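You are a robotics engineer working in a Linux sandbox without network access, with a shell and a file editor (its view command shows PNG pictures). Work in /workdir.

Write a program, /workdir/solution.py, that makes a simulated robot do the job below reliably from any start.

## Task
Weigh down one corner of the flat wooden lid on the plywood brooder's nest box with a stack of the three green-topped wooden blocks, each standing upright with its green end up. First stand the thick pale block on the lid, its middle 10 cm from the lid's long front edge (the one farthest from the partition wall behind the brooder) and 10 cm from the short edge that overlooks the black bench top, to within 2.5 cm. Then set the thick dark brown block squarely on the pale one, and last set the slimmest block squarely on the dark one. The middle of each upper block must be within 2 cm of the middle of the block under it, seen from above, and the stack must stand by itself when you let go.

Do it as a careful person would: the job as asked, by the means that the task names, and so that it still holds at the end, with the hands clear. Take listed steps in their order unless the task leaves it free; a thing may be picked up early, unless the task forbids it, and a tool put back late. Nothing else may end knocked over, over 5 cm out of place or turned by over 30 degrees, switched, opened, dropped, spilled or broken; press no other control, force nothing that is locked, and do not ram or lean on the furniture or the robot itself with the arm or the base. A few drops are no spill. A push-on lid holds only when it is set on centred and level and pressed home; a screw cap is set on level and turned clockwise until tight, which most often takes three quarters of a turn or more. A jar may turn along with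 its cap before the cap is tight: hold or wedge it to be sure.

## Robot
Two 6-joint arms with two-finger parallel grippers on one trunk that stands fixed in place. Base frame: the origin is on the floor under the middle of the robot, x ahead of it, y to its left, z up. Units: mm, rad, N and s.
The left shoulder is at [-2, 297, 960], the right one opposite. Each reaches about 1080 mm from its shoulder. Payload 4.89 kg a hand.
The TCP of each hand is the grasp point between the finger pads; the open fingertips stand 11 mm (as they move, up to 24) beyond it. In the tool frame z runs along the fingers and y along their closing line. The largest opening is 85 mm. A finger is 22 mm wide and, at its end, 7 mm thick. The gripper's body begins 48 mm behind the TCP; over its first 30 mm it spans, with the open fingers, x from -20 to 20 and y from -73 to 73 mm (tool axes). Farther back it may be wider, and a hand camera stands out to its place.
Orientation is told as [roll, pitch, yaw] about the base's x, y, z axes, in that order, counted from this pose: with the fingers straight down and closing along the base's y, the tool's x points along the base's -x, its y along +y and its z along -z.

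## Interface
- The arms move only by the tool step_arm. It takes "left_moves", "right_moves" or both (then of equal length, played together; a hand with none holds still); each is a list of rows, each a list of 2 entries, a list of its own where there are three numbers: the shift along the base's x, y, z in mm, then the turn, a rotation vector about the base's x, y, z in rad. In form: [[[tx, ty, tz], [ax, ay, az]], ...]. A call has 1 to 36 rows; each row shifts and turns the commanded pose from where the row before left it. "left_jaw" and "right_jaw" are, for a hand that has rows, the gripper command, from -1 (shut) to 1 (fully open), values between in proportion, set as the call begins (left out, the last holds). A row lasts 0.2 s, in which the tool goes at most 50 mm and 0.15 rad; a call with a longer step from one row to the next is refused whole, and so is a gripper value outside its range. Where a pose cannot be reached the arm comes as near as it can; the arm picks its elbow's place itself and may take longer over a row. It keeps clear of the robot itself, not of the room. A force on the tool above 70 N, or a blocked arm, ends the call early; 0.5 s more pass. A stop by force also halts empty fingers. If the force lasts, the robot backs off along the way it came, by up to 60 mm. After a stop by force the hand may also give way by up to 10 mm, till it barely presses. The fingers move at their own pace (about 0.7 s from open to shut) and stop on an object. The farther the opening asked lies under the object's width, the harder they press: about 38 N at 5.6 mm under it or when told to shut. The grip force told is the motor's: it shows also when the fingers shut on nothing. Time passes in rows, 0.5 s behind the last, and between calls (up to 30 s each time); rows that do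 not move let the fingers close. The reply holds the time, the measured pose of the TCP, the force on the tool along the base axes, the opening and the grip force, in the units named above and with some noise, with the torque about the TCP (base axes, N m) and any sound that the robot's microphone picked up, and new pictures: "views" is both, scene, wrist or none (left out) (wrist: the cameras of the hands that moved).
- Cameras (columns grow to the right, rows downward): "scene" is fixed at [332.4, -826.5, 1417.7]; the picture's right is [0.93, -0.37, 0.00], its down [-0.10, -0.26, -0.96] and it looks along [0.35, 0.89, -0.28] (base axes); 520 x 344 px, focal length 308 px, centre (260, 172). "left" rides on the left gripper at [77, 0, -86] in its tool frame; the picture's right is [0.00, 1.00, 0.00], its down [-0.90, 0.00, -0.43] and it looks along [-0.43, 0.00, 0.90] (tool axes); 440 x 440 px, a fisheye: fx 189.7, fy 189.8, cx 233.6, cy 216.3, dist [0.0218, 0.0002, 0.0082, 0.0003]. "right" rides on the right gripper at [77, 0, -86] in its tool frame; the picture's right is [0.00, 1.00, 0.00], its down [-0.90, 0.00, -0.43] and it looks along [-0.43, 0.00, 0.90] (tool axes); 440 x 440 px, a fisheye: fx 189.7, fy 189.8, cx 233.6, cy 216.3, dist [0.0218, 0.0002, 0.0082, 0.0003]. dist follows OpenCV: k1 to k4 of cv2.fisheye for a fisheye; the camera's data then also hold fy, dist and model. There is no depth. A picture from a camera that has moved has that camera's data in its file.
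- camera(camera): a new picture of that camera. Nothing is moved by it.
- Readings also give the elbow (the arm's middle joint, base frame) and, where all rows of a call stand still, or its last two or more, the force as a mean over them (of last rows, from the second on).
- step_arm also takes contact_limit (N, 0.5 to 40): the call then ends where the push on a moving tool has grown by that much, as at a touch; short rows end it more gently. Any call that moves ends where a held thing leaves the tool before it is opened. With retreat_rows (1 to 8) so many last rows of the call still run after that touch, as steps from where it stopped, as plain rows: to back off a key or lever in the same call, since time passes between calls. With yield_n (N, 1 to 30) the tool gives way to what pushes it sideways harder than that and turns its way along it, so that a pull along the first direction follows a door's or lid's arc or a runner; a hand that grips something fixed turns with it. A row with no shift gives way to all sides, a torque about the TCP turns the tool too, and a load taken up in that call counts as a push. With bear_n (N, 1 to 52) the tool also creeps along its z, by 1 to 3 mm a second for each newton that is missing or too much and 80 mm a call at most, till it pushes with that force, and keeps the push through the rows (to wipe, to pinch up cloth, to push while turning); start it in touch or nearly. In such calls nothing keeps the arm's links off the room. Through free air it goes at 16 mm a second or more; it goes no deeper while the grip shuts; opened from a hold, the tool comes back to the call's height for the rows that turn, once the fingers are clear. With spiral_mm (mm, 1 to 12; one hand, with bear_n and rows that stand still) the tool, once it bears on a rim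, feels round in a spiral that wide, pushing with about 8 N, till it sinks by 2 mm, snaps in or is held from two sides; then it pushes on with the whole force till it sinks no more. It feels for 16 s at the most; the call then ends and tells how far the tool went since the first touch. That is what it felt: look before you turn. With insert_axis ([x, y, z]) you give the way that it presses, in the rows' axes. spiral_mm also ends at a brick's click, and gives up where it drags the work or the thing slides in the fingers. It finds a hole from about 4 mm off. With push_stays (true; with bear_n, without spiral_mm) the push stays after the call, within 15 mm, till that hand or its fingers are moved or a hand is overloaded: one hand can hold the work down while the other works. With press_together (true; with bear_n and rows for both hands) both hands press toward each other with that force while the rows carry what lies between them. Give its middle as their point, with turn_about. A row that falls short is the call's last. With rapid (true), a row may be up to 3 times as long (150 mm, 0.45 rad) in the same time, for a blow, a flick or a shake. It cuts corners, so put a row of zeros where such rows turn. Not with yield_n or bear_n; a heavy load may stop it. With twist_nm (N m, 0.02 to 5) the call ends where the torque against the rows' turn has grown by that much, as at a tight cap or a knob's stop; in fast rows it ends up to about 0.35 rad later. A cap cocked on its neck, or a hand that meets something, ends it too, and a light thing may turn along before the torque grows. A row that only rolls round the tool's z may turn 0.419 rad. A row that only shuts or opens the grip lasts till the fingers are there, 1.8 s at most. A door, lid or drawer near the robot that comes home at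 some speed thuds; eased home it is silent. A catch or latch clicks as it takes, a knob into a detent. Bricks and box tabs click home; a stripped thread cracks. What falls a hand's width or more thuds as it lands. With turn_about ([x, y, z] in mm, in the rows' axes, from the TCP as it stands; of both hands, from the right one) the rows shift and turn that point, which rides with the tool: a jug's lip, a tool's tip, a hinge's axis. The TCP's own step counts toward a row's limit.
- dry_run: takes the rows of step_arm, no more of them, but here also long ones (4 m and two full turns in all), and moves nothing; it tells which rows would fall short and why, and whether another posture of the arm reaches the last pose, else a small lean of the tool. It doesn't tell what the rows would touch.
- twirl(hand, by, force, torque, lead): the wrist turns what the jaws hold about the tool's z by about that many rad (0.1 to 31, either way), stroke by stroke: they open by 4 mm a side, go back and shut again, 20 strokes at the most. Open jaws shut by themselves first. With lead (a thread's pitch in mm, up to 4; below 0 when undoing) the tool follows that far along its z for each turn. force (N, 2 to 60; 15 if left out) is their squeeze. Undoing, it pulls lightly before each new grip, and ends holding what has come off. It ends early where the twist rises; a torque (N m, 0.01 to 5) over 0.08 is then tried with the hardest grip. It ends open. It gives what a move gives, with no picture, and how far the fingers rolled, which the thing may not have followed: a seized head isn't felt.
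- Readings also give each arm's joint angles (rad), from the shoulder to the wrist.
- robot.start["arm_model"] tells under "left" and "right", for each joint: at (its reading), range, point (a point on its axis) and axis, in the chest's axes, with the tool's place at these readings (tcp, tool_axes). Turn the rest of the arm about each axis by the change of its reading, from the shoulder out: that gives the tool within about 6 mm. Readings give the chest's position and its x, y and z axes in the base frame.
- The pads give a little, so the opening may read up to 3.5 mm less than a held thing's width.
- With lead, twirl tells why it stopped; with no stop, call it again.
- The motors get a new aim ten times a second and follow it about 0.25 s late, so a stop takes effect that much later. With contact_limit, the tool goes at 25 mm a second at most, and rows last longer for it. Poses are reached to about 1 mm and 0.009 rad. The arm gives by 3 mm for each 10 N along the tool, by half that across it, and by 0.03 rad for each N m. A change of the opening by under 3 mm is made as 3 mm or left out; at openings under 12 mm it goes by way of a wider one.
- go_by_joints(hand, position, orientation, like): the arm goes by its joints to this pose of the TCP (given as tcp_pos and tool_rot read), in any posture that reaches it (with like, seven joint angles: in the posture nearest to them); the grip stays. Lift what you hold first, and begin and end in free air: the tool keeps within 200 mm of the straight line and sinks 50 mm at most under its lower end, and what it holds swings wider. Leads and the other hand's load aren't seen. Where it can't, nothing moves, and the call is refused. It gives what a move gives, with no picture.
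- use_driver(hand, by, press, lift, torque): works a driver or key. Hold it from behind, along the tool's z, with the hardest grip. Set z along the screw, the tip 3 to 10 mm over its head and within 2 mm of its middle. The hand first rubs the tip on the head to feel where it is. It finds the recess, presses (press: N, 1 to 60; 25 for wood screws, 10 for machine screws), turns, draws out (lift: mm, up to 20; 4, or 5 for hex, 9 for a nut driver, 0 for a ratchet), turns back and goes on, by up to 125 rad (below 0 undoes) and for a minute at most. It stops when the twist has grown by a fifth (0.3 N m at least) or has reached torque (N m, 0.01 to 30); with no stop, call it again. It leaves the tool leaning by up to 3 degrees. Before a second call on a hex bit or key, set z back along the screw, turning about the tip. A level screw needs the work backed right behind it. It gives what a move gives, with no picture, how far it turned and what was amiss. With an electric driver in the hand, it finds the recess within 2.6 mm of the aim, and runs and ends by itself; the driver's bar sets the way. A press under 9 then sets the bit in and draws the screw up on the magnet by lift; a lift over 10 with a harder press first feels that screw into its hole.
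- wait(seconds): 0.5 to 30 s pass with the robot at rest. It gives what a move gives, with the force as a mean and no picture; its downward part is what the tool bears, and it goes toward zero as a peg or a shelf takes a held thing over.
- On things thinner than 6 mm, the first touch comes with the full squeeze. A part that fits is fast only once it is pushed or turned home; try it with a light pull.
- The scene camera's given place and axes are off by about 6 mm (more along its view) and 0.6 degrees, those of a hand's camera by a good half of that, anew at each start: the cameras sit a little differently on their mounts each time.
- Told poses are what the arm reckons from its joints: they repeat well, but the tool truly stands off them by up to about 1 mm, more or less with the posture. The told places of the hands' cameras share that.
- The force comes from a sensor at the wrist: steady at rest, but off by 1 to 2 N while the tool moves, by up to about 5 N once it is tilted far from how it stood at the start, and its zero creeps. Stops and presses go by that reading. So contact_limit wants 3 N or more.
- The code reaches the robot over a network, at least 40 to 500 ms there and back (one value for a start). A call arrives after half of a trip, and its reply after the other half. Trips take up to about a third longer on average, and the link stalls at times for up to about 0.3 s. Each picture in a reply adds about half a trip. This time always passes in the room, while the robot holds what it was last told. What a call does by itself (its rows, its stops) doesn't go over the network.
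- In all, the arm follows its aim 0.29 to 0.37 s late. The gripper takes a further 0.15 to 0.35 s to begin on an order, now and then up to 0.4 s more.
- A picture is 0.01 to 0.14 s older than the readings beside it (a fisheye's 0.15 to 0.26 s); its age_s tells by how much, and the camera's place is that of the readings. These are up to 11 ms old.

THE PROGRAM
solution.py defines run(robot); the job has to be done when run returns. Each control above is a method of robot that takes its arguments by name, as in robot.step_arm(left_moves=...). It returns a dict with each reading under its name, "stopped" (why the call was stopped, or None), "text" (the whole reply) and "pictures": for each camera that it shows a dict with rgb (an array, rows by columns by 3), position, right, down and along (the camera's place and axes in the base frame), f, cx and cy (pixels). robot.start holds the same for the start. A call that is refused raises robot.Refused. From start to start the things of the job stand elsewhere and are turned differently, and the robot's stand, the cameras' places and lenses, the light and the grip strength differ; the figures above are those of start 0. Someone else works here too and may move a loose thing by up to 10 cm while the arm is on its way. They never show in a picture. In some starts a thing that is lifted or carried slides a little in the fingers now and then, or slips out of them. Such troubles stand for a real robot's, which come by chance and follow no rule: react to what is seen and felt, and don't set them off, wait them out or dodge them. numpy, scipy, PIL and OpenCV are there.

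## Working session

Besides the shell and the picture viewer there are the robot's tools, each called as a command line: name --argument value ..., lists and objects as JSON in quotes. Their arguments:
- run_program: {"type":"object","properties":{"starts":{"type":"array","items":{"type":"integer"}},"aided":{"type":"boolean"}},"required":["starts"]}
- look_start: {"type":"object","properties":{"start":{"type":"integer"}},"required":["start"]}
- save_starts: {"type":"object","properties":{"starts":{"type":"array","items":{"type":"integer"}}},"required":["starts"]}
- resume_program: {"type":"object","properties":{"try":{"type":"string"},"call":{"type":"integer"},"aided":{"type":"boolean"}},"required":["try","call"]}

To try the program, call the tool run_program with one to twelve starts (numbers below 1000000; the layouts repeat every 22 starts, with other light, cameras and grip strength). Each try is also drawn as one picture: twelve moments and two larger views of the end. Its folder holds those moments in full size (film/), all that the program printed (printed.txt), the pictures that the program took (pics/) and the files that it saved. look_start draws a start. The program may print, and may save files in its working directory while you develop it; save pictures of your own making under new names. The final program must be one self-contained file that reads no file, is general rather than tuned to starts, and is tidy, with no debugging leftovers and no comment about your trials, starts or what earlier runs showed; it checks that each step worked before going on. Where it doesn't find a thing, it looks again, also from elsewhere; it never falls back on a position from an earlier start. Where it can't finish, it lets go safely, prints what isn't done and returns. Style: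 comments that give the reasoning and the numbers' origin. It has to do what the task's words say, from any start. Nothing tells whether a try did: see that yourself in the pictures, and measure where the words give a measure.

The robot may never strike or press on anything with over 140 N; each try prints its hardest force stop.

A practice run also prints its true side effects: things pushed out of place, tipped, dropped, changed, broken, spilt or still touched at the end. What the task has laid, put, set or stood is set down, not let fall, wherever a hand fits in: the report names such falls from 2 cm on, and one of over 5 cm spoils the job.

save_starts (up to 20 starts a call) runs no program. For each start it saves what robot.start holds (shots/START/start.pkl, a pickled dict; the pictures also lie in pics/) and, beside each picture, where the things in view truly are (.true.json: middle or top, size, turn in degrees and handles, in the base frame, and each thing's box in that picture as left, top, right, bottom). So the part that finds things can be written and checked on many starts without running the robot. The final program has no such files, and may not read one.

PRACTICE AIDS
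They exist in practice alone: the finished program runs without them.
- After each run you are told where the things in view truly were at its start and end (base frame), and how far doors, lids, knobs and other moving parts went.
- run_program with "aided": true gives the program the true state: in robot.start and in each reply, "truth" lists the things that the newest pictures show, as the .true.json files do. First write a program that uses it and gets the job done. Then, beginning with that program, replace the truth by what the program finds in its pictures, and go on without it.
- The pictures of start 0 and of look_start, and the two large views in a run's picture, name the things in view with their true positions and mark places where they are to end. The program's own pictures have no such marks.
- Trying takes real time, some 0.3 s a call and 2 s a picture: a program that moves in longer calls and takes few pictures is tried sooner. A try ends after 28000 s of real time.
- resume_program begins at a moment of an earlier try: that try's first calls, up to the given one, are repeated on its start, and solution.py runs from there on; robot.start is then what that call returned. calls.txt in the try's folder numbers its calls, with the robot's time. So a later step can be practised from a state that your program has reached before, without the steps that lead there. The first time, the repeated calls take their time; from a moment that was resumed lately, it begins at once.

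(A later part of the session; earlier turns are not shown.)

```bash
cd /workdir && cat src/a_geometry.py && cat src/c_plan.py
```

```text
import copy
import functools
import itertools
from dataclasses import dataclass, replace

import cv2
import numpy as np
from scipy.optimize import least_squares
from scipy.spatial.distance import cdist
from scipy.spatial.transform import Rotation

# ------------------------------------------------------------------------------------------------
# Geometry (mm and rad; tilts of the hand in degrees)
# ------------------------------------------------------------------------------------------------

UP = np.array([0.0, 0.0, 1.0])
END_OVER_END = np.diag([-1.0, 1.0, -1.0])  # half a turn about y; also the tool's axes at zero angles


def unit(v):
    return v / (np.linalg.norm(v, axis=-1, keepdims=True) + 1e-12)


def heading(yaw):
    return np.array([np.cos(yaw), np.sin(yaw), 0.0])


def upright_axes(yaw):
    return np.column_stack([heading(yaw), heading(yaw + np.pi / 2), UP])


def lying_axes(yaw):
    """Axes of a block on its side whose green end points along the yaw."""
    return np.column_stack([UP, heading(yaw - np.pi / 2), heading(yaw)])


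def tool_axes(ahead, tilt):
    """A hand raised by `tilt` from straight down toward `ahead`, its camera trailing below."""
    z = np.sin(np.radians(tilt)) * ahead - np.cos(np.radians(tilt)) * UP
    y = np.cross(UP, ahead)
    return np.column_stack([np.cross(y, z), y, z])


@dataclass(eq=False)
class Pose:
    pos: np.ndarray
    axes: np.ndarray  # its x, y and z axes as columns

    def at(self, *local):
        return self.to_base(np.array(local, float))

    def to_base(self, points):
        return self.pos + points @ self.axes.T

    def to_local(self, points):
        return (points - self.pos) @ self.axes

    def shifted(self, by):
        return Pose(self.pos + by, self.axes)

    def inverse(self):
        return Pose(-self.axes.T @ self.pos, self.axes.T)

    def __matmul__(self, other):
        return Pose(self.to_base(other.pos), self.axes @ other.axes)


def turn_between(a, b):
    """The rotation vector, in base axes, that turns pose a into pose b."""
    return Rotation.from_matrix(b.axes @ a.axes.T).as_rotvec()


@dataclass(eq=False)
class Block:
    pose: Pose  # at the middle of the green end; z runs from the foot to that end
    width: float
    length: float

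    @property
    def middle(self):
        return self.pose.at(0, 0, -self.length / 2)

    @property
    def upright(self):
        return self.pose.axes[2, 2] > 0.9

    @property
    def box(self):
        half = self.width / 2
        return self.pose, (-half, -half, -self.length), (half, half, 0)

    def turned(self, quarters):
        """The same block in the same place, told by its next side."""
        return replace(self, pose=self.pose @ Pose(np.zeros(3), upright_axes(quarters * np.pi / 2)))


# The brooder's build, in the lid's frame. The origin is the lid's corner that the task measures
# from; x runs off the lid's short edge out over the bench, y back toward the partition wall.
LID_SIZE = np.array([475.0, 397.0])
RIM = 17.0  # the lid lies flush inside the box's walls: their thickness and the gap
BENCH = -320.0  # the bench top lies the nest box's height under the lid
# Surfaces where a block can be: the corners of an area, and its level.
BENCH_TOP = ((RIM, -65.0), (540.0, 370.0)), BENCH
LID_TOP = ((-LID_SIZE[0], 0.0), (0.0, LID_SIZE[1])), 0.0
FURNITURE = [  # boxes to keep clear of, by their lowest and highest corners
    ((-495, -RIM, -400), (RIM, 850, 0)),  # nest box
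    ((-305, 175, 0), (-125, 215, 27)),  # the lid's handle
    ((RIM, 370, -400), (545, 850, 5)),  # wire run behind the blocks
    ((80, 380, 0), (430, 420, 185)),  # its raised door
    ((-500, -65, -1000), (620, 850, BENCH)),  # bench, as far out as it may reach
    ((-10, -150, -1000), (255, 0, BENCH)),  # the vice on its front
]

GOAL = (-100.0, 100.0)  # the task's 10 cm from both edges
SIZES = {"pale": (72.0, 103.0), "dark": (70.0, 108.0), "slim": (54.0, 101.0)}  # in stacking order


def within(area, local):
    return np.all((local[..., :2] > area[0]) & (local[..., :2] < area[1]), axis=-1)


def apart(a, b):
    """Distance seen from above."""
    return np.linalg.norm((a - b)[..., :2], axis=-1)


def box_distance(box, points):
    """Distance of the points from a box (pose, lowest corner, highest corner); inside, below 0."""
    pose, low, high = box
    local = pose.to_local(points)
    over = np.maximum(low - local, local - high)
    return np.linalg.norm(np.maximum(over, 0), axis=-1) + np.minimum(over.max(-1), 0)


# ------------------------------------------------------------------------------------------------
# Planning: the robot keeps clear of itself only, so its links are checked against the room here
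# ------------------------------------------------------------------------------------------------

# The arms' build, from the joint axes in robot.start["arm_model"].
SHOULDERS = {"left": np.array([60.0, 420.0, 960.0]), "right": np.array([60.0, -420.0, 960.0])}
UPPER_ARM, FOREARM, SIDE_STEP, WRIST_LINK, HAND = 425.0, 392.0, 134.0, 100.0, 242.0

# Spheres (x, y, z, radius in the tool's frame) that cover wrist, gripper, camera and open fingers.
HAND_SPHERES = np.array(
    [(0, 0, z, 44) for z in (-108, -140, -175, -210, -245, -272)]
    + [(77, 0, -96, 19), (55, 0, -98, 12), (-60, 0, -100, 27)]
    + [(0, y * side, z, r) for side in (1, -1) for y, z, r in ((20, -72, 24), (45, -85, 20))]
    + [(x * face, y * side, z, r) for side in (1, -1) for face in (1, -1)
       for x, y, z, r in ((6, 47.5, 6, 5), (6, 48, -5, 5.5), (5, 50, -17, 7.5),
                          (9, 54, -33, 11), (8, 61, -48, 12), (8, 61, -68, 12))], float)

GRIP_GAP = 4.0  # least room at a grip: close looks and poses are good to about 2 mm
WAY_GAP = 12.0  # least room on the way
STAND_OFF = 55.0  # drawn back so far along its fingers, the open hand is 15 mm clear of a block
LINK_DEPTH = 25.0  # the finger links meet a wide block that reaches farther behind the TCP
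HOVER = 18.0  # height from which a block is felt down
CARRY = 60.0  # height at which it passes over things...
SLIDE_ROOM = 45.0  # ...so that it still clears them if it slides to the fingers' very ends


def arm_spheres(side, pos, axes):
    """The arm, elbow up, for n tool poses: reach to spare (n), sphere centres (n, k, 3), radii (k)."""
    sign, shoulder = (1 if side == "left" else -1), SHOULDERS[side]
    fingers = axes[:, :, 2]
    wrist3 = pos - HAND * fingers
    out = apart(wrist3, shoulder)
    swing = (np.arctan2(wrist3[:, 1] - shoulder[1], wrist3[:, 0] - shoulder[0])
             + sign * np.arcsin(np.minimum(SIDE_STEP / out, 1)))
    ahead = np.column_stack([np.cos(swing), np.sin(swing), 0 * swing])
    left = np.cross(UP, ahead)
    link = unit(np.cross(fingers, left))
    wrist2 = wrist3 - WRIST_LINK * link
    wrist1 = wrist2 + sign * SIDE_STEP * left
    forward, upward = np.sum((wrist1 - shoulder) * ahead, 1), wrist1[:, 2] - shoulder[2]
    stretch = np.hypot(forward, upward)
    bend = np.arccos(np.clip((stretch ** 2 - UPPER_ARM ** 2 - FOREARM ** 2) / (2 * UPPER_ARM * FOREARM), -1, 1))
    lean = np.arctan2(forward, upward) - np.arctan2(FOREARM * np.sin(bend), UPPER_ARM + FOREARM * np.cos(bend))
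    elbow = shoulder + UPPER_ARM * (np.sin(lean)[:, None] * ahead + np.cos(lean)[:, None] * UP)
    pitch = np.arctan2(link[:, 2], np.sum(link * ahead, 1)) + lean + bend
    roll = np.arccos(np.clip(-np.sum(link * axes[:, :, 0], 1), -1, 1))
    # Inside the joints' ranges, and away from the postures in which two joints line up.
    possible = ((out > 1.3 * SIDE_STEP) & (np.abs(np.sum(fingers * left, 1)) < 0.96)
                & (bend < 2.7) & (np.abs(lean) < 1.55) & (pitch > -1.05) & (pitch < 4.65) & (roll < 2.95))
    spare = np.where(possible, UPPER_ARM + FOREARM - stretch, -np.inf)

    outward = sign * left
    links = [(wrist3 + 12 * link, wrist2 - 32 * link, 5, 46), (wrist2, wrist1 + 22 * outward, 5, 46),
             (wrist1, elbow, 10, 48), (elbow, elbow - 150 * outward, 3, 66),
             (elbow - 138 * outward, shoulder - 138 * outward, 8, 60)]
    centres = [pos[:, None] + np.einsum("nij,kj->nki", axes, HAND_SPHERES[:, :3])]
    centres += [np.linspace(a, b, count, axis=1) for a, b, count, _ in links]
    radii = [HAND_SPHERES[:, 3]] + [np.full(count, radius) for _, _, count, radius in links]
    return spare, np.concatenate(centres, 1), np.concatenate(radii)


def sweep(a, b):
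    """Places and axes of the tool every 12 mm and 0.05 rad on the straight way from a to b."""
    turn = turn_between(a, b)
    count = int(max(np.linalg.norm(b.pos - a.pos) / 12, np.linalg.norm(turn) / 0.05)) + 2
    share = np.linspace(0, 1, count)[:, None]
    return a.pos + share * (b.pos - a.pos), Rotation.from_rotvec(share * turn).as_matrix() @ a.axes


def stood_off(tool):
    return tool.shifted(-STAND_OFF * tool.axes[:, 2])


@functools.cache
def grips(width, length):
    """Ways to hold a block across its y, as (cost, tool pose in the block's frame).

    The top of the stack is in reach only for a hand tilted by about 60 degrees, so that tilt comes
    first; the others serve for blocks that lie or stand awkwardly. Pads far from the green end and
    deep on the faces leave most room for a slide.
    """
    side_face = rectangle((0, 0, -length / 2), (width / 2, 0, 0), (0, 0, length / 2), 1)[0]
    corners = np.array([(x * width / 2, 0, z) for x in (1, -1) for z in (0, -length)])
    found = []
    for tilt, from_end in itertools.product(
            (0, 20, 35, 50, 55, 60, 65, 70, 80, 90, 105, 120, 140, -70, -90, -110, -130, -50), (47, 35, 23, 17)):
        below = from_end if abs(tilt) <= 90 else length - from_end
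        for depth in np.arange(width / 2, 10, -1):
            grip = Pose(np.array([np.sign(tilt) * (depth - width / 2), 0, -below]), tool_axes(heading(0), tilt))
            x, _, z = grip.to_local(np.concatenate([side_face, corners])).T
            if not np.any((np.abs(x) < 20) & (z < -LINK_DEPTH)):
                found.append((abs(tilt - 60) / 15 - (from_end + depth) / 8, grip))
                break
    return found


class Room:
    """What one arm has to keep clear of: the furniture, some blocks and the other arm."""

    def __init__(self, side, lid, blocks, other_tool):
        self.side, self.lid = side, lid
        self.boxes = [(lid, low, high) for low, high in FURNITURE] + [block.box for block in blocks]
        _, centres, self.other_radii = arm_spheres(other_side(side), other_tool.pos[None], other_tool.axes[None])
        self.other_centres = centres[0]

    def gaps(self, pos, axes, load=None):
        """The least room for each tool pose. `load` is a carried block, in the tool's frame."""
        spare, centres, radii = arm_spheres(self.side, pos, axes)
        if load is not None:
            edges = pos[:, None] + np.einsum("nij,kj->nki", axes, load.pose.to_base(block_outline(load, 30)[0]))
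            centres = np.concatenate([centres, edges, edges - SLIDE_ROOM * UP], 1)
            radii = np.concatenate([radii, np.zeros(2 * edges.shape[1])])
        to_arm = (cdist(centres.reshape(-1, 3), self.other_centres) - self.other_radii).min(1)
        to_boxes = np.min([box_distance(box, centres) for box in self.boxes], 0)
        gaps = (np.minimum(to_boxes, to_arm.reshape(to_boxes.shape) - 20) - radii).min(1)
        return np.where(spare > 4, gaps, -np.inf)  # the elbow must not lock straight

    def gap(self, a, b=None, load=None):
        """The least room at pose a, or on the straight way from a to b."""
        return self.gaps(*sweep(a, b or a), load).min()

    def holds(self, block):
        """The grips that can take or leave a resting block: {index in grips(): (cost, its side)}."""
        options = grips(block.width, block.length)
        toward = unit((block.middle - SHOULDERS[self.side]) * (1, 1, 0))
        best = {}
        for quarters in range(4):
            tools = [block.turned(quarters).pose @ grip for _, grip in options]
            poses = [pose for tool in tools for pose in (tool, stood_off(tool), tool.shifted((HOVER + 4) * UP))]
            gaps = self.gaps(np.array([p.pos for p in poses]), np.array([p.axes for p in poses]))
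            for index, gap in enumerate(gaps.reshape(-1, 3).min(1)):
                # Room counts up to 12 mm; beyond that, a hand that points away from its shoulder.
                cost = -min(gap, 12) / 3 - tools[index].axes[:, 1] @ np.cross(UP, toward)
                if gap > GRIP_GAP and (index not in best or cost < best[index][0]):
                    best[index] = cost, quarters
        return best

    def route(self, start, goal, load=None):
        """Poses that lead from start to goal by clear straight ways, or None."""
        least = min(WAY_GAP, self.gap(start, load=load) - 2, self.gap(goal, load=load) - 2)
        if least == -np.inf:
            return None
        clear = functools.cache(lambda a, b: self.gap(a, b, load) >= least)

        def above(pose):
            heights = [max(start.pos[2], goal.pos[2])] + [self.lid.pos[2] + z for z in (150, 0, -100, 260)]
            return [pose.shifted((z - pose.pos[2]) * UP) for z in heights if z > pose.pos[2] + 20]

        # A load rises straight first: should it slip, it drops on its own place, not on a neighbour.
        firsts = above(start) + [start] if load and goal.pos[2] > start.pos[2] + 20 else [start] + above(start)
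        lasts = [goal] + above(goal)
        # Failing that, the hand turns in the open space over the bench, if need be the long way round.
        turn = turn_between(start, goal)
        halfway = [Rotation.from_rotvec(t / 2).as_matrix() @ start.axes for t in (turn, turn - 2 * np.pi * unit(turn))]
        hubs = [[Pose(self.lid.at(*place), axes) for axes in (start.axes, half, goal.axes)]
                for place in ((280, 150, 0), (280, 120, 180), (280, -50, 100), (450, 120, 100), (200, -100, 300))
                for half in halfway]
        for hub, first, last in itertools.product([[]] + hubs, firsts, lasts):
            path = list(dict.fromkeys([start, first, *hub, last, goal]))
            if all(clear(a, b) for a, b in zip(path, path[1:])):
                return path[1:]
        return None

    def viewpoint(self, tool):
        """A pose over and behind a grip, from which the hand's camera sees the block's top."""
        homeward = unit((SHOULDERS[self.side] - tool.pos) * (1, 1, 0))
        for back, up in itertools.product(range(0, 300, 40), (150, 130)):
            pose = stood_off(tool).shifted(back * homeward + up * UP)
            if self.gap(pose) > WAY_GAP and self.gap(pose, stood_off(tool)) > GRIP_GAP - 2:
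                return pose
        return None


def other_side(side):
    return "right" if side == "left" else "left"
```

```bash
cd /workdir && cat src/b_vision.py
```

```text
# ------------------------------------------------------------------------------------------------
# Pictures: everything is found by laying an outline of known shape on the edges in the pictures
# ------------------------------------------------------------------------------------------------

# Weights on red, green and blue for what the inside of an outline has more of than its outside.
# The paint has about 1.1 times as much green as red; wood and bench have 0.7 to 0.85 times.
GREENER = np.array([-0.85, 1.0, 0.0])
BRIGHTER = np.full(3, 1 / 3)
ANY_COLOUR = None
CLEAR_STEP = 12.0  # a step of so many grey levels stands well above the cameras' grain


class View:
    """One picture of a hand's fisheye camera, with the hand's pose and opening at the time."""

    def __init__(self, picture, tool, opening):
        self.told = Pose(np.array(picture["position"], float),
                         np.column_stack([picture[k] for k in ("right", "down", "along")]))
        self.pose, self.tool, self.opening = self.told, tool, opening
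        self.focal = np.array([picture["f"], picture["fy"]])
        self.centre = np.array([picture["cx"], picture["cy"]])
        # OpenCV's fisheye model as a table, so that it can be read both ways.
        self.angles = np.linspace(0, 1.6, 161)
        self.radii = self.angles * np.polyval([*picture["dist"][::-1], 1], self.angles ** 2)
        self.rgb = cv2.GaussianBlur(np.asarray(picture["rgb"], np.float32), (0, 0), 0.7)

    def remount(self, offset):
        """Puts the camera where it truly sits: `offset` (tool axes) from its told place."""
        self.pose = self.told.shifted(self.tool.axes @ offset)

    def project(self, points):
        local = self.pose.to_local(points)
        aside = np.hypot(local[..., 0], local[..., 1]) + 1e-9
        radius = np.interp(np.arctan2(aside, local[..., 2]), self.angles, self.radii)
        return self.centre + self.focal * local[..., :2] * (radius / aside)[..., None]

    def on_level(self, pixels, height):
        """Where the pixels' rays meet a level plane under the camera (far off if they rise)."""
        flat = (pixels - self.centre) / self.focal
        angle = np.interp(np.linalg.norm(flat, axis=-1, keepdims=True), self.radii, self.angles)
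        rays = np.concatenate([unit(flat) * np.sin(angle), np.cos(angle)], -1) @ self.pose.axes.T
        return self.pose.pos + rays * (height - self.pose.pos[2]) / np.minimum(rays[..., 2:], -1e-3)

    def colours(self, pixels):
        flat = pixels.reshape(-1, 2).astype(np.float32)
        sheet = np.resize(flat, (len(flat) // 1024 + 1, 1024, 2))  # remap takes no long rows
        found = cv2.remap(self.rgb, sheet, None, cv2.INTER_LINEAR)
        return found.reshape(-1, 3)[:len(flat)].reshape(*pixels.shape[:-1], 3)

    def sees(self, points):
        """Which points lie inside the lens's 63 degree circle and not behind the gripper."""
        local = self.pose.to_local(points)
        seen = local[..., 2] > np.cos(np.radians(63)) * np.linalg.norm(local, axis=-1)
        if self.opening is None:
            return seen
        eye = self.tool.to_local(self.pose.pos)
        ray = self.tool.to_local(points) - eye
        pad = self.opening / 2
        for x in (15, -15):  # the gripper's two flat sides: palm, pad and outer link
            share = (x - eye[0]) / np.minimum(ray[..., 0], -1e-6)
            y, z = np.abs(eye[1] + share * ray[..., 1]), eye[2] + share * ray[..., 2]
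            front = np.interp(y, [pad - 25, pad - 3, pad - 2, pad + 10, pad + 11, 75, 90],
                              [-52, -22, 15, 15, -8, -20, -100])
            seen &= (share > 1) | (z > front)
        return seen


def rectangle(centre, a, b, spacing):
    """Outline of a face with half sides a and b that looks along a x b.

    An outline is an array (3, n, 3): points on the edges, the same 1 mm along their edge, and the
    same 1 mm into the face. Corners are left out, as blur rounds them.
    """
    centre, a, b = (np.array(v, float) for v in (centre, a, b))
    sides = []
    for out, along in ((a, b), (b, -a), (-a, -b), (-b, a)):
        count = int(2 * np.linalg.norm(along) / spacing) + 1
        points = centre + out + np.linspace(-0.88, 0.88, count)[:, None] * along
        sides.append(np.stack([points, points + unit(along), points - unit(out)]))
    return np.concatenate(sides, 1)


def cuboid(centre, half_sides, spacing):
    half = np.diag(half_sides)
    return np.concatenate([rectangle(centre + s * half[k], s * half[k - 2], half[k - 1], spacing)
                           for k in range(3) for s in (1, -1)], 1)


def top_outline(block, spacing):
    return rectangle((0, 0, 0), (block.width / 2, 0, 0), (0, block.width / 2, 0), spacing)


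def block_outline(block, spacing):
    half = block.width / 2
    return cuboid((0, 0, -block.length / 2), (half, half, block.length / 2), spacing)


def nudged(outline, nudge):
    """The outline under one or many nudges: each a shift followed by a rotation vector."""
    turn = Rotation.from_rotvec(nudge[..., 3:]).as_matrix()
    return np.einsum("...ij,knj->k...ni", turn, outline, optimize=True) + nudge[..., None, :3]


def nudge_pose(nudge):
    return Pose(nudge[:3], Rotation.from_rotvec(nudge[3:]).as_matrix())


def edge_pixels(view, outline):
    """An outline's pixels, their inward normals, and which belong to faces that the camera sees."""
    pixels, onward, inward = view.project(outline)
    along = unit(onward - pixels)
    normals = np.stack([along[..., 1], -along[..., 0]], -1)
    facing = np.sum(normals * (inward - pixels), -1) > 0
    return pixels, normals, facing & view.sees(outline[0])


def contrast(difference, colour):
    return np.linalg.norm(difference, axis=-1) / 2 if colour is ANY_COLOUR else difference @ colour


def vote(step):
    """A step's vote for an edge. It levels off, so that one glaring edge can't outvote the rest."""
    return step / (np.abs(step) + CLEAR_STEP)


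def search_outline(views, outline, pose, colour, **ranges):
    """The pose on a grid round `pose` (ranges x, y, z, rx, ry, rz in its axes) with most votes."""
    axes = [ranges.get(name, [0.0]) for name in ("x", "y", "z", "rx", "ry", "rz")]
    nudges = np.array(list(itertools.product(*axes)))
    placed = pose.to_base(nudged(outline, nudges))
    votes, voters = 0.0, 10.0  # ten blank votes keep a mostly hidden outline from winning
    for view in views:
        pixels, normals, seen = edge_pixels(view, placed)
        step = view.colours(pixels + 1.5 * normals) - view.colours(pixels - 1.5 * normals)
        votes, voters = votes + np.sum(seen * vote(contrast(step, colour)), -1), voters + seen.sum(-1)
    return pose @ nudge_pose(nudges[np.argmax(votes / voters)])


def fit_outline(views, outline, pose, colour, spread, reaches=(4, 2)):
    """Draws the outline onto the strongest edges within `reaches` pixels, one reach after another.

    `spread` tells for each part of a nudge how far it may be off (0: not at all). Returns the
    pose and its quality: the share of the visible points that end within a pixel of an edge.
    """
    spread = np.array(spread, float)
    state = np.zeros(6)

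    def misses(state):
        points = pose.to_base(nudged(outline[:1], state * spread))[0]
        return np.concatenate([np.sum((view.project(points[seen]) - edge) * normals, -1)
                               for view, seen, edge, normals in matches])

    def residuals(state):
        miss = misses(state)  # far misses are other things' edges and count for little
        return np.concatenate([weights * miss / (1 + (4 * miss / reach) ** 2) ** 0.4, state])

    for reach in reaches:
        offsets = np.arange(-reach - 1, reach + 1.1, 0.25)
        matches, weights = [], []
        for view in views:
            pixels, normals, seen = edge_pixels(view, pose.to_base(nudged(outline, state * spread)))
            pixels, normals = pixels[seen], normals[seen]
            across = view.colours(pixels[:, None] + offsets[:, None] * normals[:, None])
            steps = contrast(across[:, 8:] - across[:, :-8], colour)  # over two pixels
            best = steps.argmax(1)
            matches.append((view, seen, pixels + offsets[best + 4, None] * normals, normals))
            is_peak = (best > 0) & (best < steps.shape[1] - 1)
            weights.append(is_peak * np.clip(steps.max(1) / CLEAR_STEP, 0, 1))
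        weights = np.concatenate(weights)
        if len(weights) < 20:
            return pose, 0.0
        state = least_squares(residuals, state, xtol=1e-3, ftol=1e-4).x
    return pose @ nudge_pose(state * spread), np.mean((weights > 0.3) & (np.abs(misses(state)) < 1))


def find_rectangles(views, centre, radius, size, pitch, colour, allowed=lambda points: True):
    """Level rectangles of a size at centre's height: the best for each yaw, as (votes, pose)."""
    ticks = np.arange(-radius, radius, pitch)
    grid = np.stack([*np.meshgrid(ticks, ticks, indexing="ij"), np.zeros((len(ticks),) * 2)], -1)
    half = np.round(np.array(size) / 2 / pitch).astype(int)
    found = []
    for yaw in np.arange(0, np.pi, 2 / half.max()):  # corners move two cells from yaw to yaw
        points = Pose(centre, upright_axes(yaw)).to_base(grid)
        edges = np.zeros((2, *grid.shape[:2]), np.float32)
        for view in views:
            flat, seen = view.colours(view.project(points)), view.sees(points)
            for k in range(2):
                step = contrast(np.roll(flat, -1, k) - np.roll(flat, 1, k), colour)
                edges[k] += seen * vote(step / 2) / len(views)
        votes = 0.0
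        for k, window in enumerate(((2 * half[1] + 1, 1), (1, 2 * half[0] + 1))):
            side = cv2.blur(edges[k], window)
            # Into the rectangle a signed step rises on the near side and falls on the far one.
            far = np.roll(side, -half[k], k) * (1 if colour is ANY_COLOUR else -1)
            votes = votes + (np.roll(side, half[k], k) + far) / 4
        votes = np.where(allowed(points), votes, -1)
        inner = np.s_[half[0] + 1:-half[0] - 1, half[1] + 1:-half[1] - 1]
        best = np.unravel_index(votes[inner].argmax(), votes[inner].shape)
        found.append((votes[inner][best], Pose(points[inner][best], upright_axes(yaw))))
    return sorted(found, key=lambda f: -f[0])


def find_mount_offset(views):
    """How far a hand's camera sits from its told place, from where it sees the open fingertips.

    The told place is several mm off, and a thick block leaves only 6 mm beside each finger.
    """
    view = copy.copy(views[-1])
    view.pose, view.opening = view.told, None
    view.rgb = np.max([v.rgb for v in views], 0)  # only the fingers stay dark in all pictures
    # The tips are 22 x 7 mm, 85 mm apart and end 11 mm beyond the TCP; glare eats 0.5 mm of them.
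    tips = np.concatenate([cuboid((0, y, -8), (10.5, 3, 18), 2) for y in (46, -46)], 1)
    tips = tips[:, tips[0, :, 2] > -10]
    grid = np.arange(-14, 15, 2.0)
    tool = search_outline([view], tips, view.tool, -BRIGHTER, x=grid, y=grid, z=grid)
    tool, quality = fit_outline([view], tips, tool, -BRIGHTER, (5, 5, 5, 0, 0, 0))
    return -view.tool.to_local(tool.pos) if quality > 0.4 else np.zeros(3)


BOX_TOP = rectangle((-LID_SIZE[0] / 2, LID_SIZE[1] / 2, 0), (LID_SIZE[0] / 2 + RIM, 0, 0),
                    (0, LID_SIZE[1] / 2 + RIM, 0), 8)


def fit_lid(views, lid):
    """The lid's frame, from the two bright edges of the nest box that meet at its corner."""
    near = BOX_TOP[:, (BOX_TOP[0, :, 0] > 0) | (BOX_TOP[0, :, 1] < 0)]
    lid, quality = fit_outline(views, near, lid, BRIGHTER, (20, 20, 20, 0, 0, 0.1), (8, 4, 2))
    return lid if quality > 0.5 else None


def find_lid(views):
    """Looks for the nest box's lit top within the arms' reach, between the chest and the hands."""
    found = [find_rectangles(views, np.array([800.0, 150.0, height]), 700, LID_SIZE + 2 * RIM, 10,
                             BRIGHTER)[0] for height in range(1100, 1320, 20)]
    top = max(found, key=lambda f: f[0])[1]
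    if top.axes[:, 1] @ top.pos < 0:  # the robot stands in front, so the wall is away from it
        top = top @ Pose(np.zeros(3), upright_axes(np.pi))
    return fit_lid(views, Pose(top.at(LID_SIZE[0] / 2, -LID_SIZE[1] / 2, 0), top.axes))


def green_patches(view, height):
    """The middle of each block-sized green patch, were it level at that height."""
    red, green, blue = np.moveaxis(cv2.GaussianBlur(view.rgb, (0, 0), 1), -1, 0)
    # The paint's green is 1.12 times the mean of its red and blue, in warm light as in cold.
    mask = (green > 0.525 * (red + blue) + 1) & (green > 0.97 * red)
    mask = cv2.morphologyEx(mask.astype(np.uint8), cv2.MORPH_OPEN, np.ones((3, 3), np.uint8))
    patches = []
    for contour in cv2.findContours(mask, cv2.RETR_EXTERNAL, cv2.CHAIN_APPROX_NONE)[0]:
        moments = cv2.moments(view.on_level(contour[:, 0], height)[:, None, :2].astype(np.float32))
        area = moments["m00"]
        if 30 ** 2 < area < 130 ** 2:
            patches.append(np.array([moments["m10"] / area, moments["m01"] / area, height]))
    return patches


def green_share(views, block):
    """How much of a standing block's top looks painted; no wood has as much green as red."""
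    ticks = np.linspace(-0.36, 0.36, 5) * block.width
    points = np.array([block.pose.at(x, y, 0) for x in ticks for y in ticks])
    colours = np.concatenate([view.colours(view.project(points))[view.sees(points)] for view in views])
    return np.sum(colours[:, 1] > 0.96 * colours[:, 0]) / max(len(colours), 1)


def around(span, step):
    return np.arange(-span, span + step / 2, step)


def fit_block(views, block, yaws=(0.0,)):
    """A resting block within 12 mm of its supposed place, by all its edges; and the fit's quality."""
    middle = Pose(block.middle, np.eye(3))
    inner = middle.inverse() @ block.pose
    middle = search_outline(views, inner.to_base(block_outline(block, 9)), middle, ANY_COLOUR,
                            x=around(12, 2), y=around(12, 2), z=around(4, 2), rz=yaws)
    middle, quality = fit_outline(views, inner.to_base(block_outline(block, 3)), middle, ANY_COLOUR,
                                  (5, 5, 3, 0, 0, 0.1), (3, 2))
    return replace(block, pose=middle @ inner), quality


def fit_top(views, block, span=24, turn=10):
    """A standing block within `span` mm and `turn` degrees, by its green top; and the quality."""
    pose = search_outline(views, top_outline(block, 8), block.pose, GREENER,
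                          x=around(span, 3), y=around(span, 3), rz=np.radians(around(turn, 5)))
    pose, quality = fit_outline(views, top_outline(block, 3), pose, GREENER, (10, 10, 1, 0, 0, 0.2), (5, 3))
    block = replace(block, pose=pose)
    return block, quality * green_share(views, block)


def locate(view, block):
    """The block as measured from close by, or None if it isn't near its supposed place."""
    if block.upright:
        block, quality = fit_block([view], fit_top([view], block)[0])
        return block if quality > 0.6 and green_share([view], block) > 0.8 else None
    block, quality = fit_block([view], block, np.radians(around(4, 4)))
    return block if quality > 0.55 else None


def find_standing(views, lid, surface, size, others):
    """Blocks of that size which stand green end up on the surface, besides the `others`."""
    area, level = surface
    found = []
    for view in views:
        for place in green_patches(view, lid.pos[2] + level + size[1]):
            if within(area, lid.to_local(place)) and all(apart(place, b.pose.pos) > 40 for b in others + found):
                block, quality = fit_top([view], Block(Pose(place, np.eye(3)), *size), span=12, turn=45)
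                if quality > 0.65:
                    found.append(block)
    return found


def green_band(views, block):
    """How much greener the block's last 3 mm and its end face look than the wood next to them."""
    gains = [0.0]
    for view, k in itertools.product(views, range(4)):
        face = block.turned(k).pose
        if unit(view.pose.pos - face.at(block.width / 2, 0, 0)) @ face.axes[:, 0] > 0.2:
            points = np.array([[face.at(block.width / 2, y * block.width, z) for y in around(0.4, 0.05)]
                               for z in (0, -1.5, -3, -12)])
            if view.sees(points).all():
                colours = view.colours(view.project(points)).mean(1)
                greenness = colours[:, 1] / (colours[:, 0] + 5)
                gains.append(greenness[:3].max() - greenness[3])
    return np.mean(gains)


def find_fallen(views, lid, surface, size, others):
    """A block of that size on its side or on its green end, besides the `others`; or None."""
    (area, level), (width, length) = surface, size
    radius = np.linalg.norm(np.subtract(*area)) / 2 + length / 2
    guesses = []
    for height in (width, length):
        centre = lid.at(*np.mean(area, 0), level + height)
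        tops = find_rectangles(views, centre, radius, (width + length - height, width), 3, ANY_COLOUR,
                               lambda p: within(area, lid.to_local(p))
                               & np.all([apart(p, b.middle) > 45 for b in others], axis=0))
        for _, top in tops[:5]:
            yaw = np.arctan2(top.axes[1, 0], top.axes[0, 0])
            axes = lying_axes(yaw) if height == width else top.axes @ END_OVER_END
            guesses.append(Block(Pose(top.pos - height / 2 * UP + length / 2 * axes[:, 2], axes), *size))
    block, quality = max((fit_block(views, guess) for guess in guesses), key=lambda fit: fit[1])
    if abs(block.pose.axes[2, 2]) < 0.5:
        turned = replace(block, pose=block.pose @ Pose(-length * UP, END_OVER_END))
        block = max(block, turned, key=lambda b: green_band(views, b))
    return block if quality > 0.5 else None


def side_brightness(views, block):
    """How light the block's wood is on its upright faces, which all get much the same light."""
    levels = []
    for view, k in itertools.product(views, range(4)):
        face = block.turned(k).pose
        points = np.array([face.at(block.width / 2, y, z) for y in (-15, 0, 15) for z in (-20, -35, -50)])
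        if abs(face.axes[2, 0]) < 0.5 and unit(view.pose.pos - points[4]) @ face.axes[:, 0] > 0.25:
            levels.extend(view.colours(view.project(points))[view.sees(points), 1])
    return np.median(levels) if levels else np.nan


def find_held(view, block):
    """The block in the fingers, which may have slid down and swung about the pads; or None."""
    across = view.tool.axes[:, 1]
    ahead = unit(np.cross(across, UP))
    pads = Pose(view.tool.pos, np.column_stack([ahead, across, np.cross(ahead, across)]))
    # Glare from behind narrows the dark block by 0.7 mm. Edges beside the pads are left out,
    # since the fingers' own outline would draw them.
    outline = block.pose.to_base(block_outline(replace(block, width=block.width - 0.7), 2))
    pixels, normals, seen = edge_pixels(view, outline)
    seen &= view.tool.to_local(outline[0])[:, 0] > 24
    if seen.sum() < 30:
        return None
    outline = pads.to_local(outline[:, seen])
    # In a picture of how unlike the block's wood each pixel is, edges in the background vanish.
    wood = np.median(view.colours((pixels + 12 * normals)[seen]), 0)
    unlike = copy.copy(view)
    unlike.rgb = np.dstack([np.minimum(np.linalg.norm(view.rgb - wood, axis=-1), 30)] * 3)
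    for picture, colour in ((unlike, -BRIGHTER), (view, ANY_COLOUR)):
        moved = search_outline([picture], outline, pads, colour,
                               z=np.arange(-60, 8.0), ry=np.radians(around(16, 2)))
        moved, quality = fit_outline([view], outline, moved, ANY_COLOUR,
                                     (0.3, 1, 10, 0.005, 0.06, 0.005), (3, 2))
        if quality > 0.62:
            return replace(block, pose=moved @ pads.inverse() @ block.pose)
    return None
```

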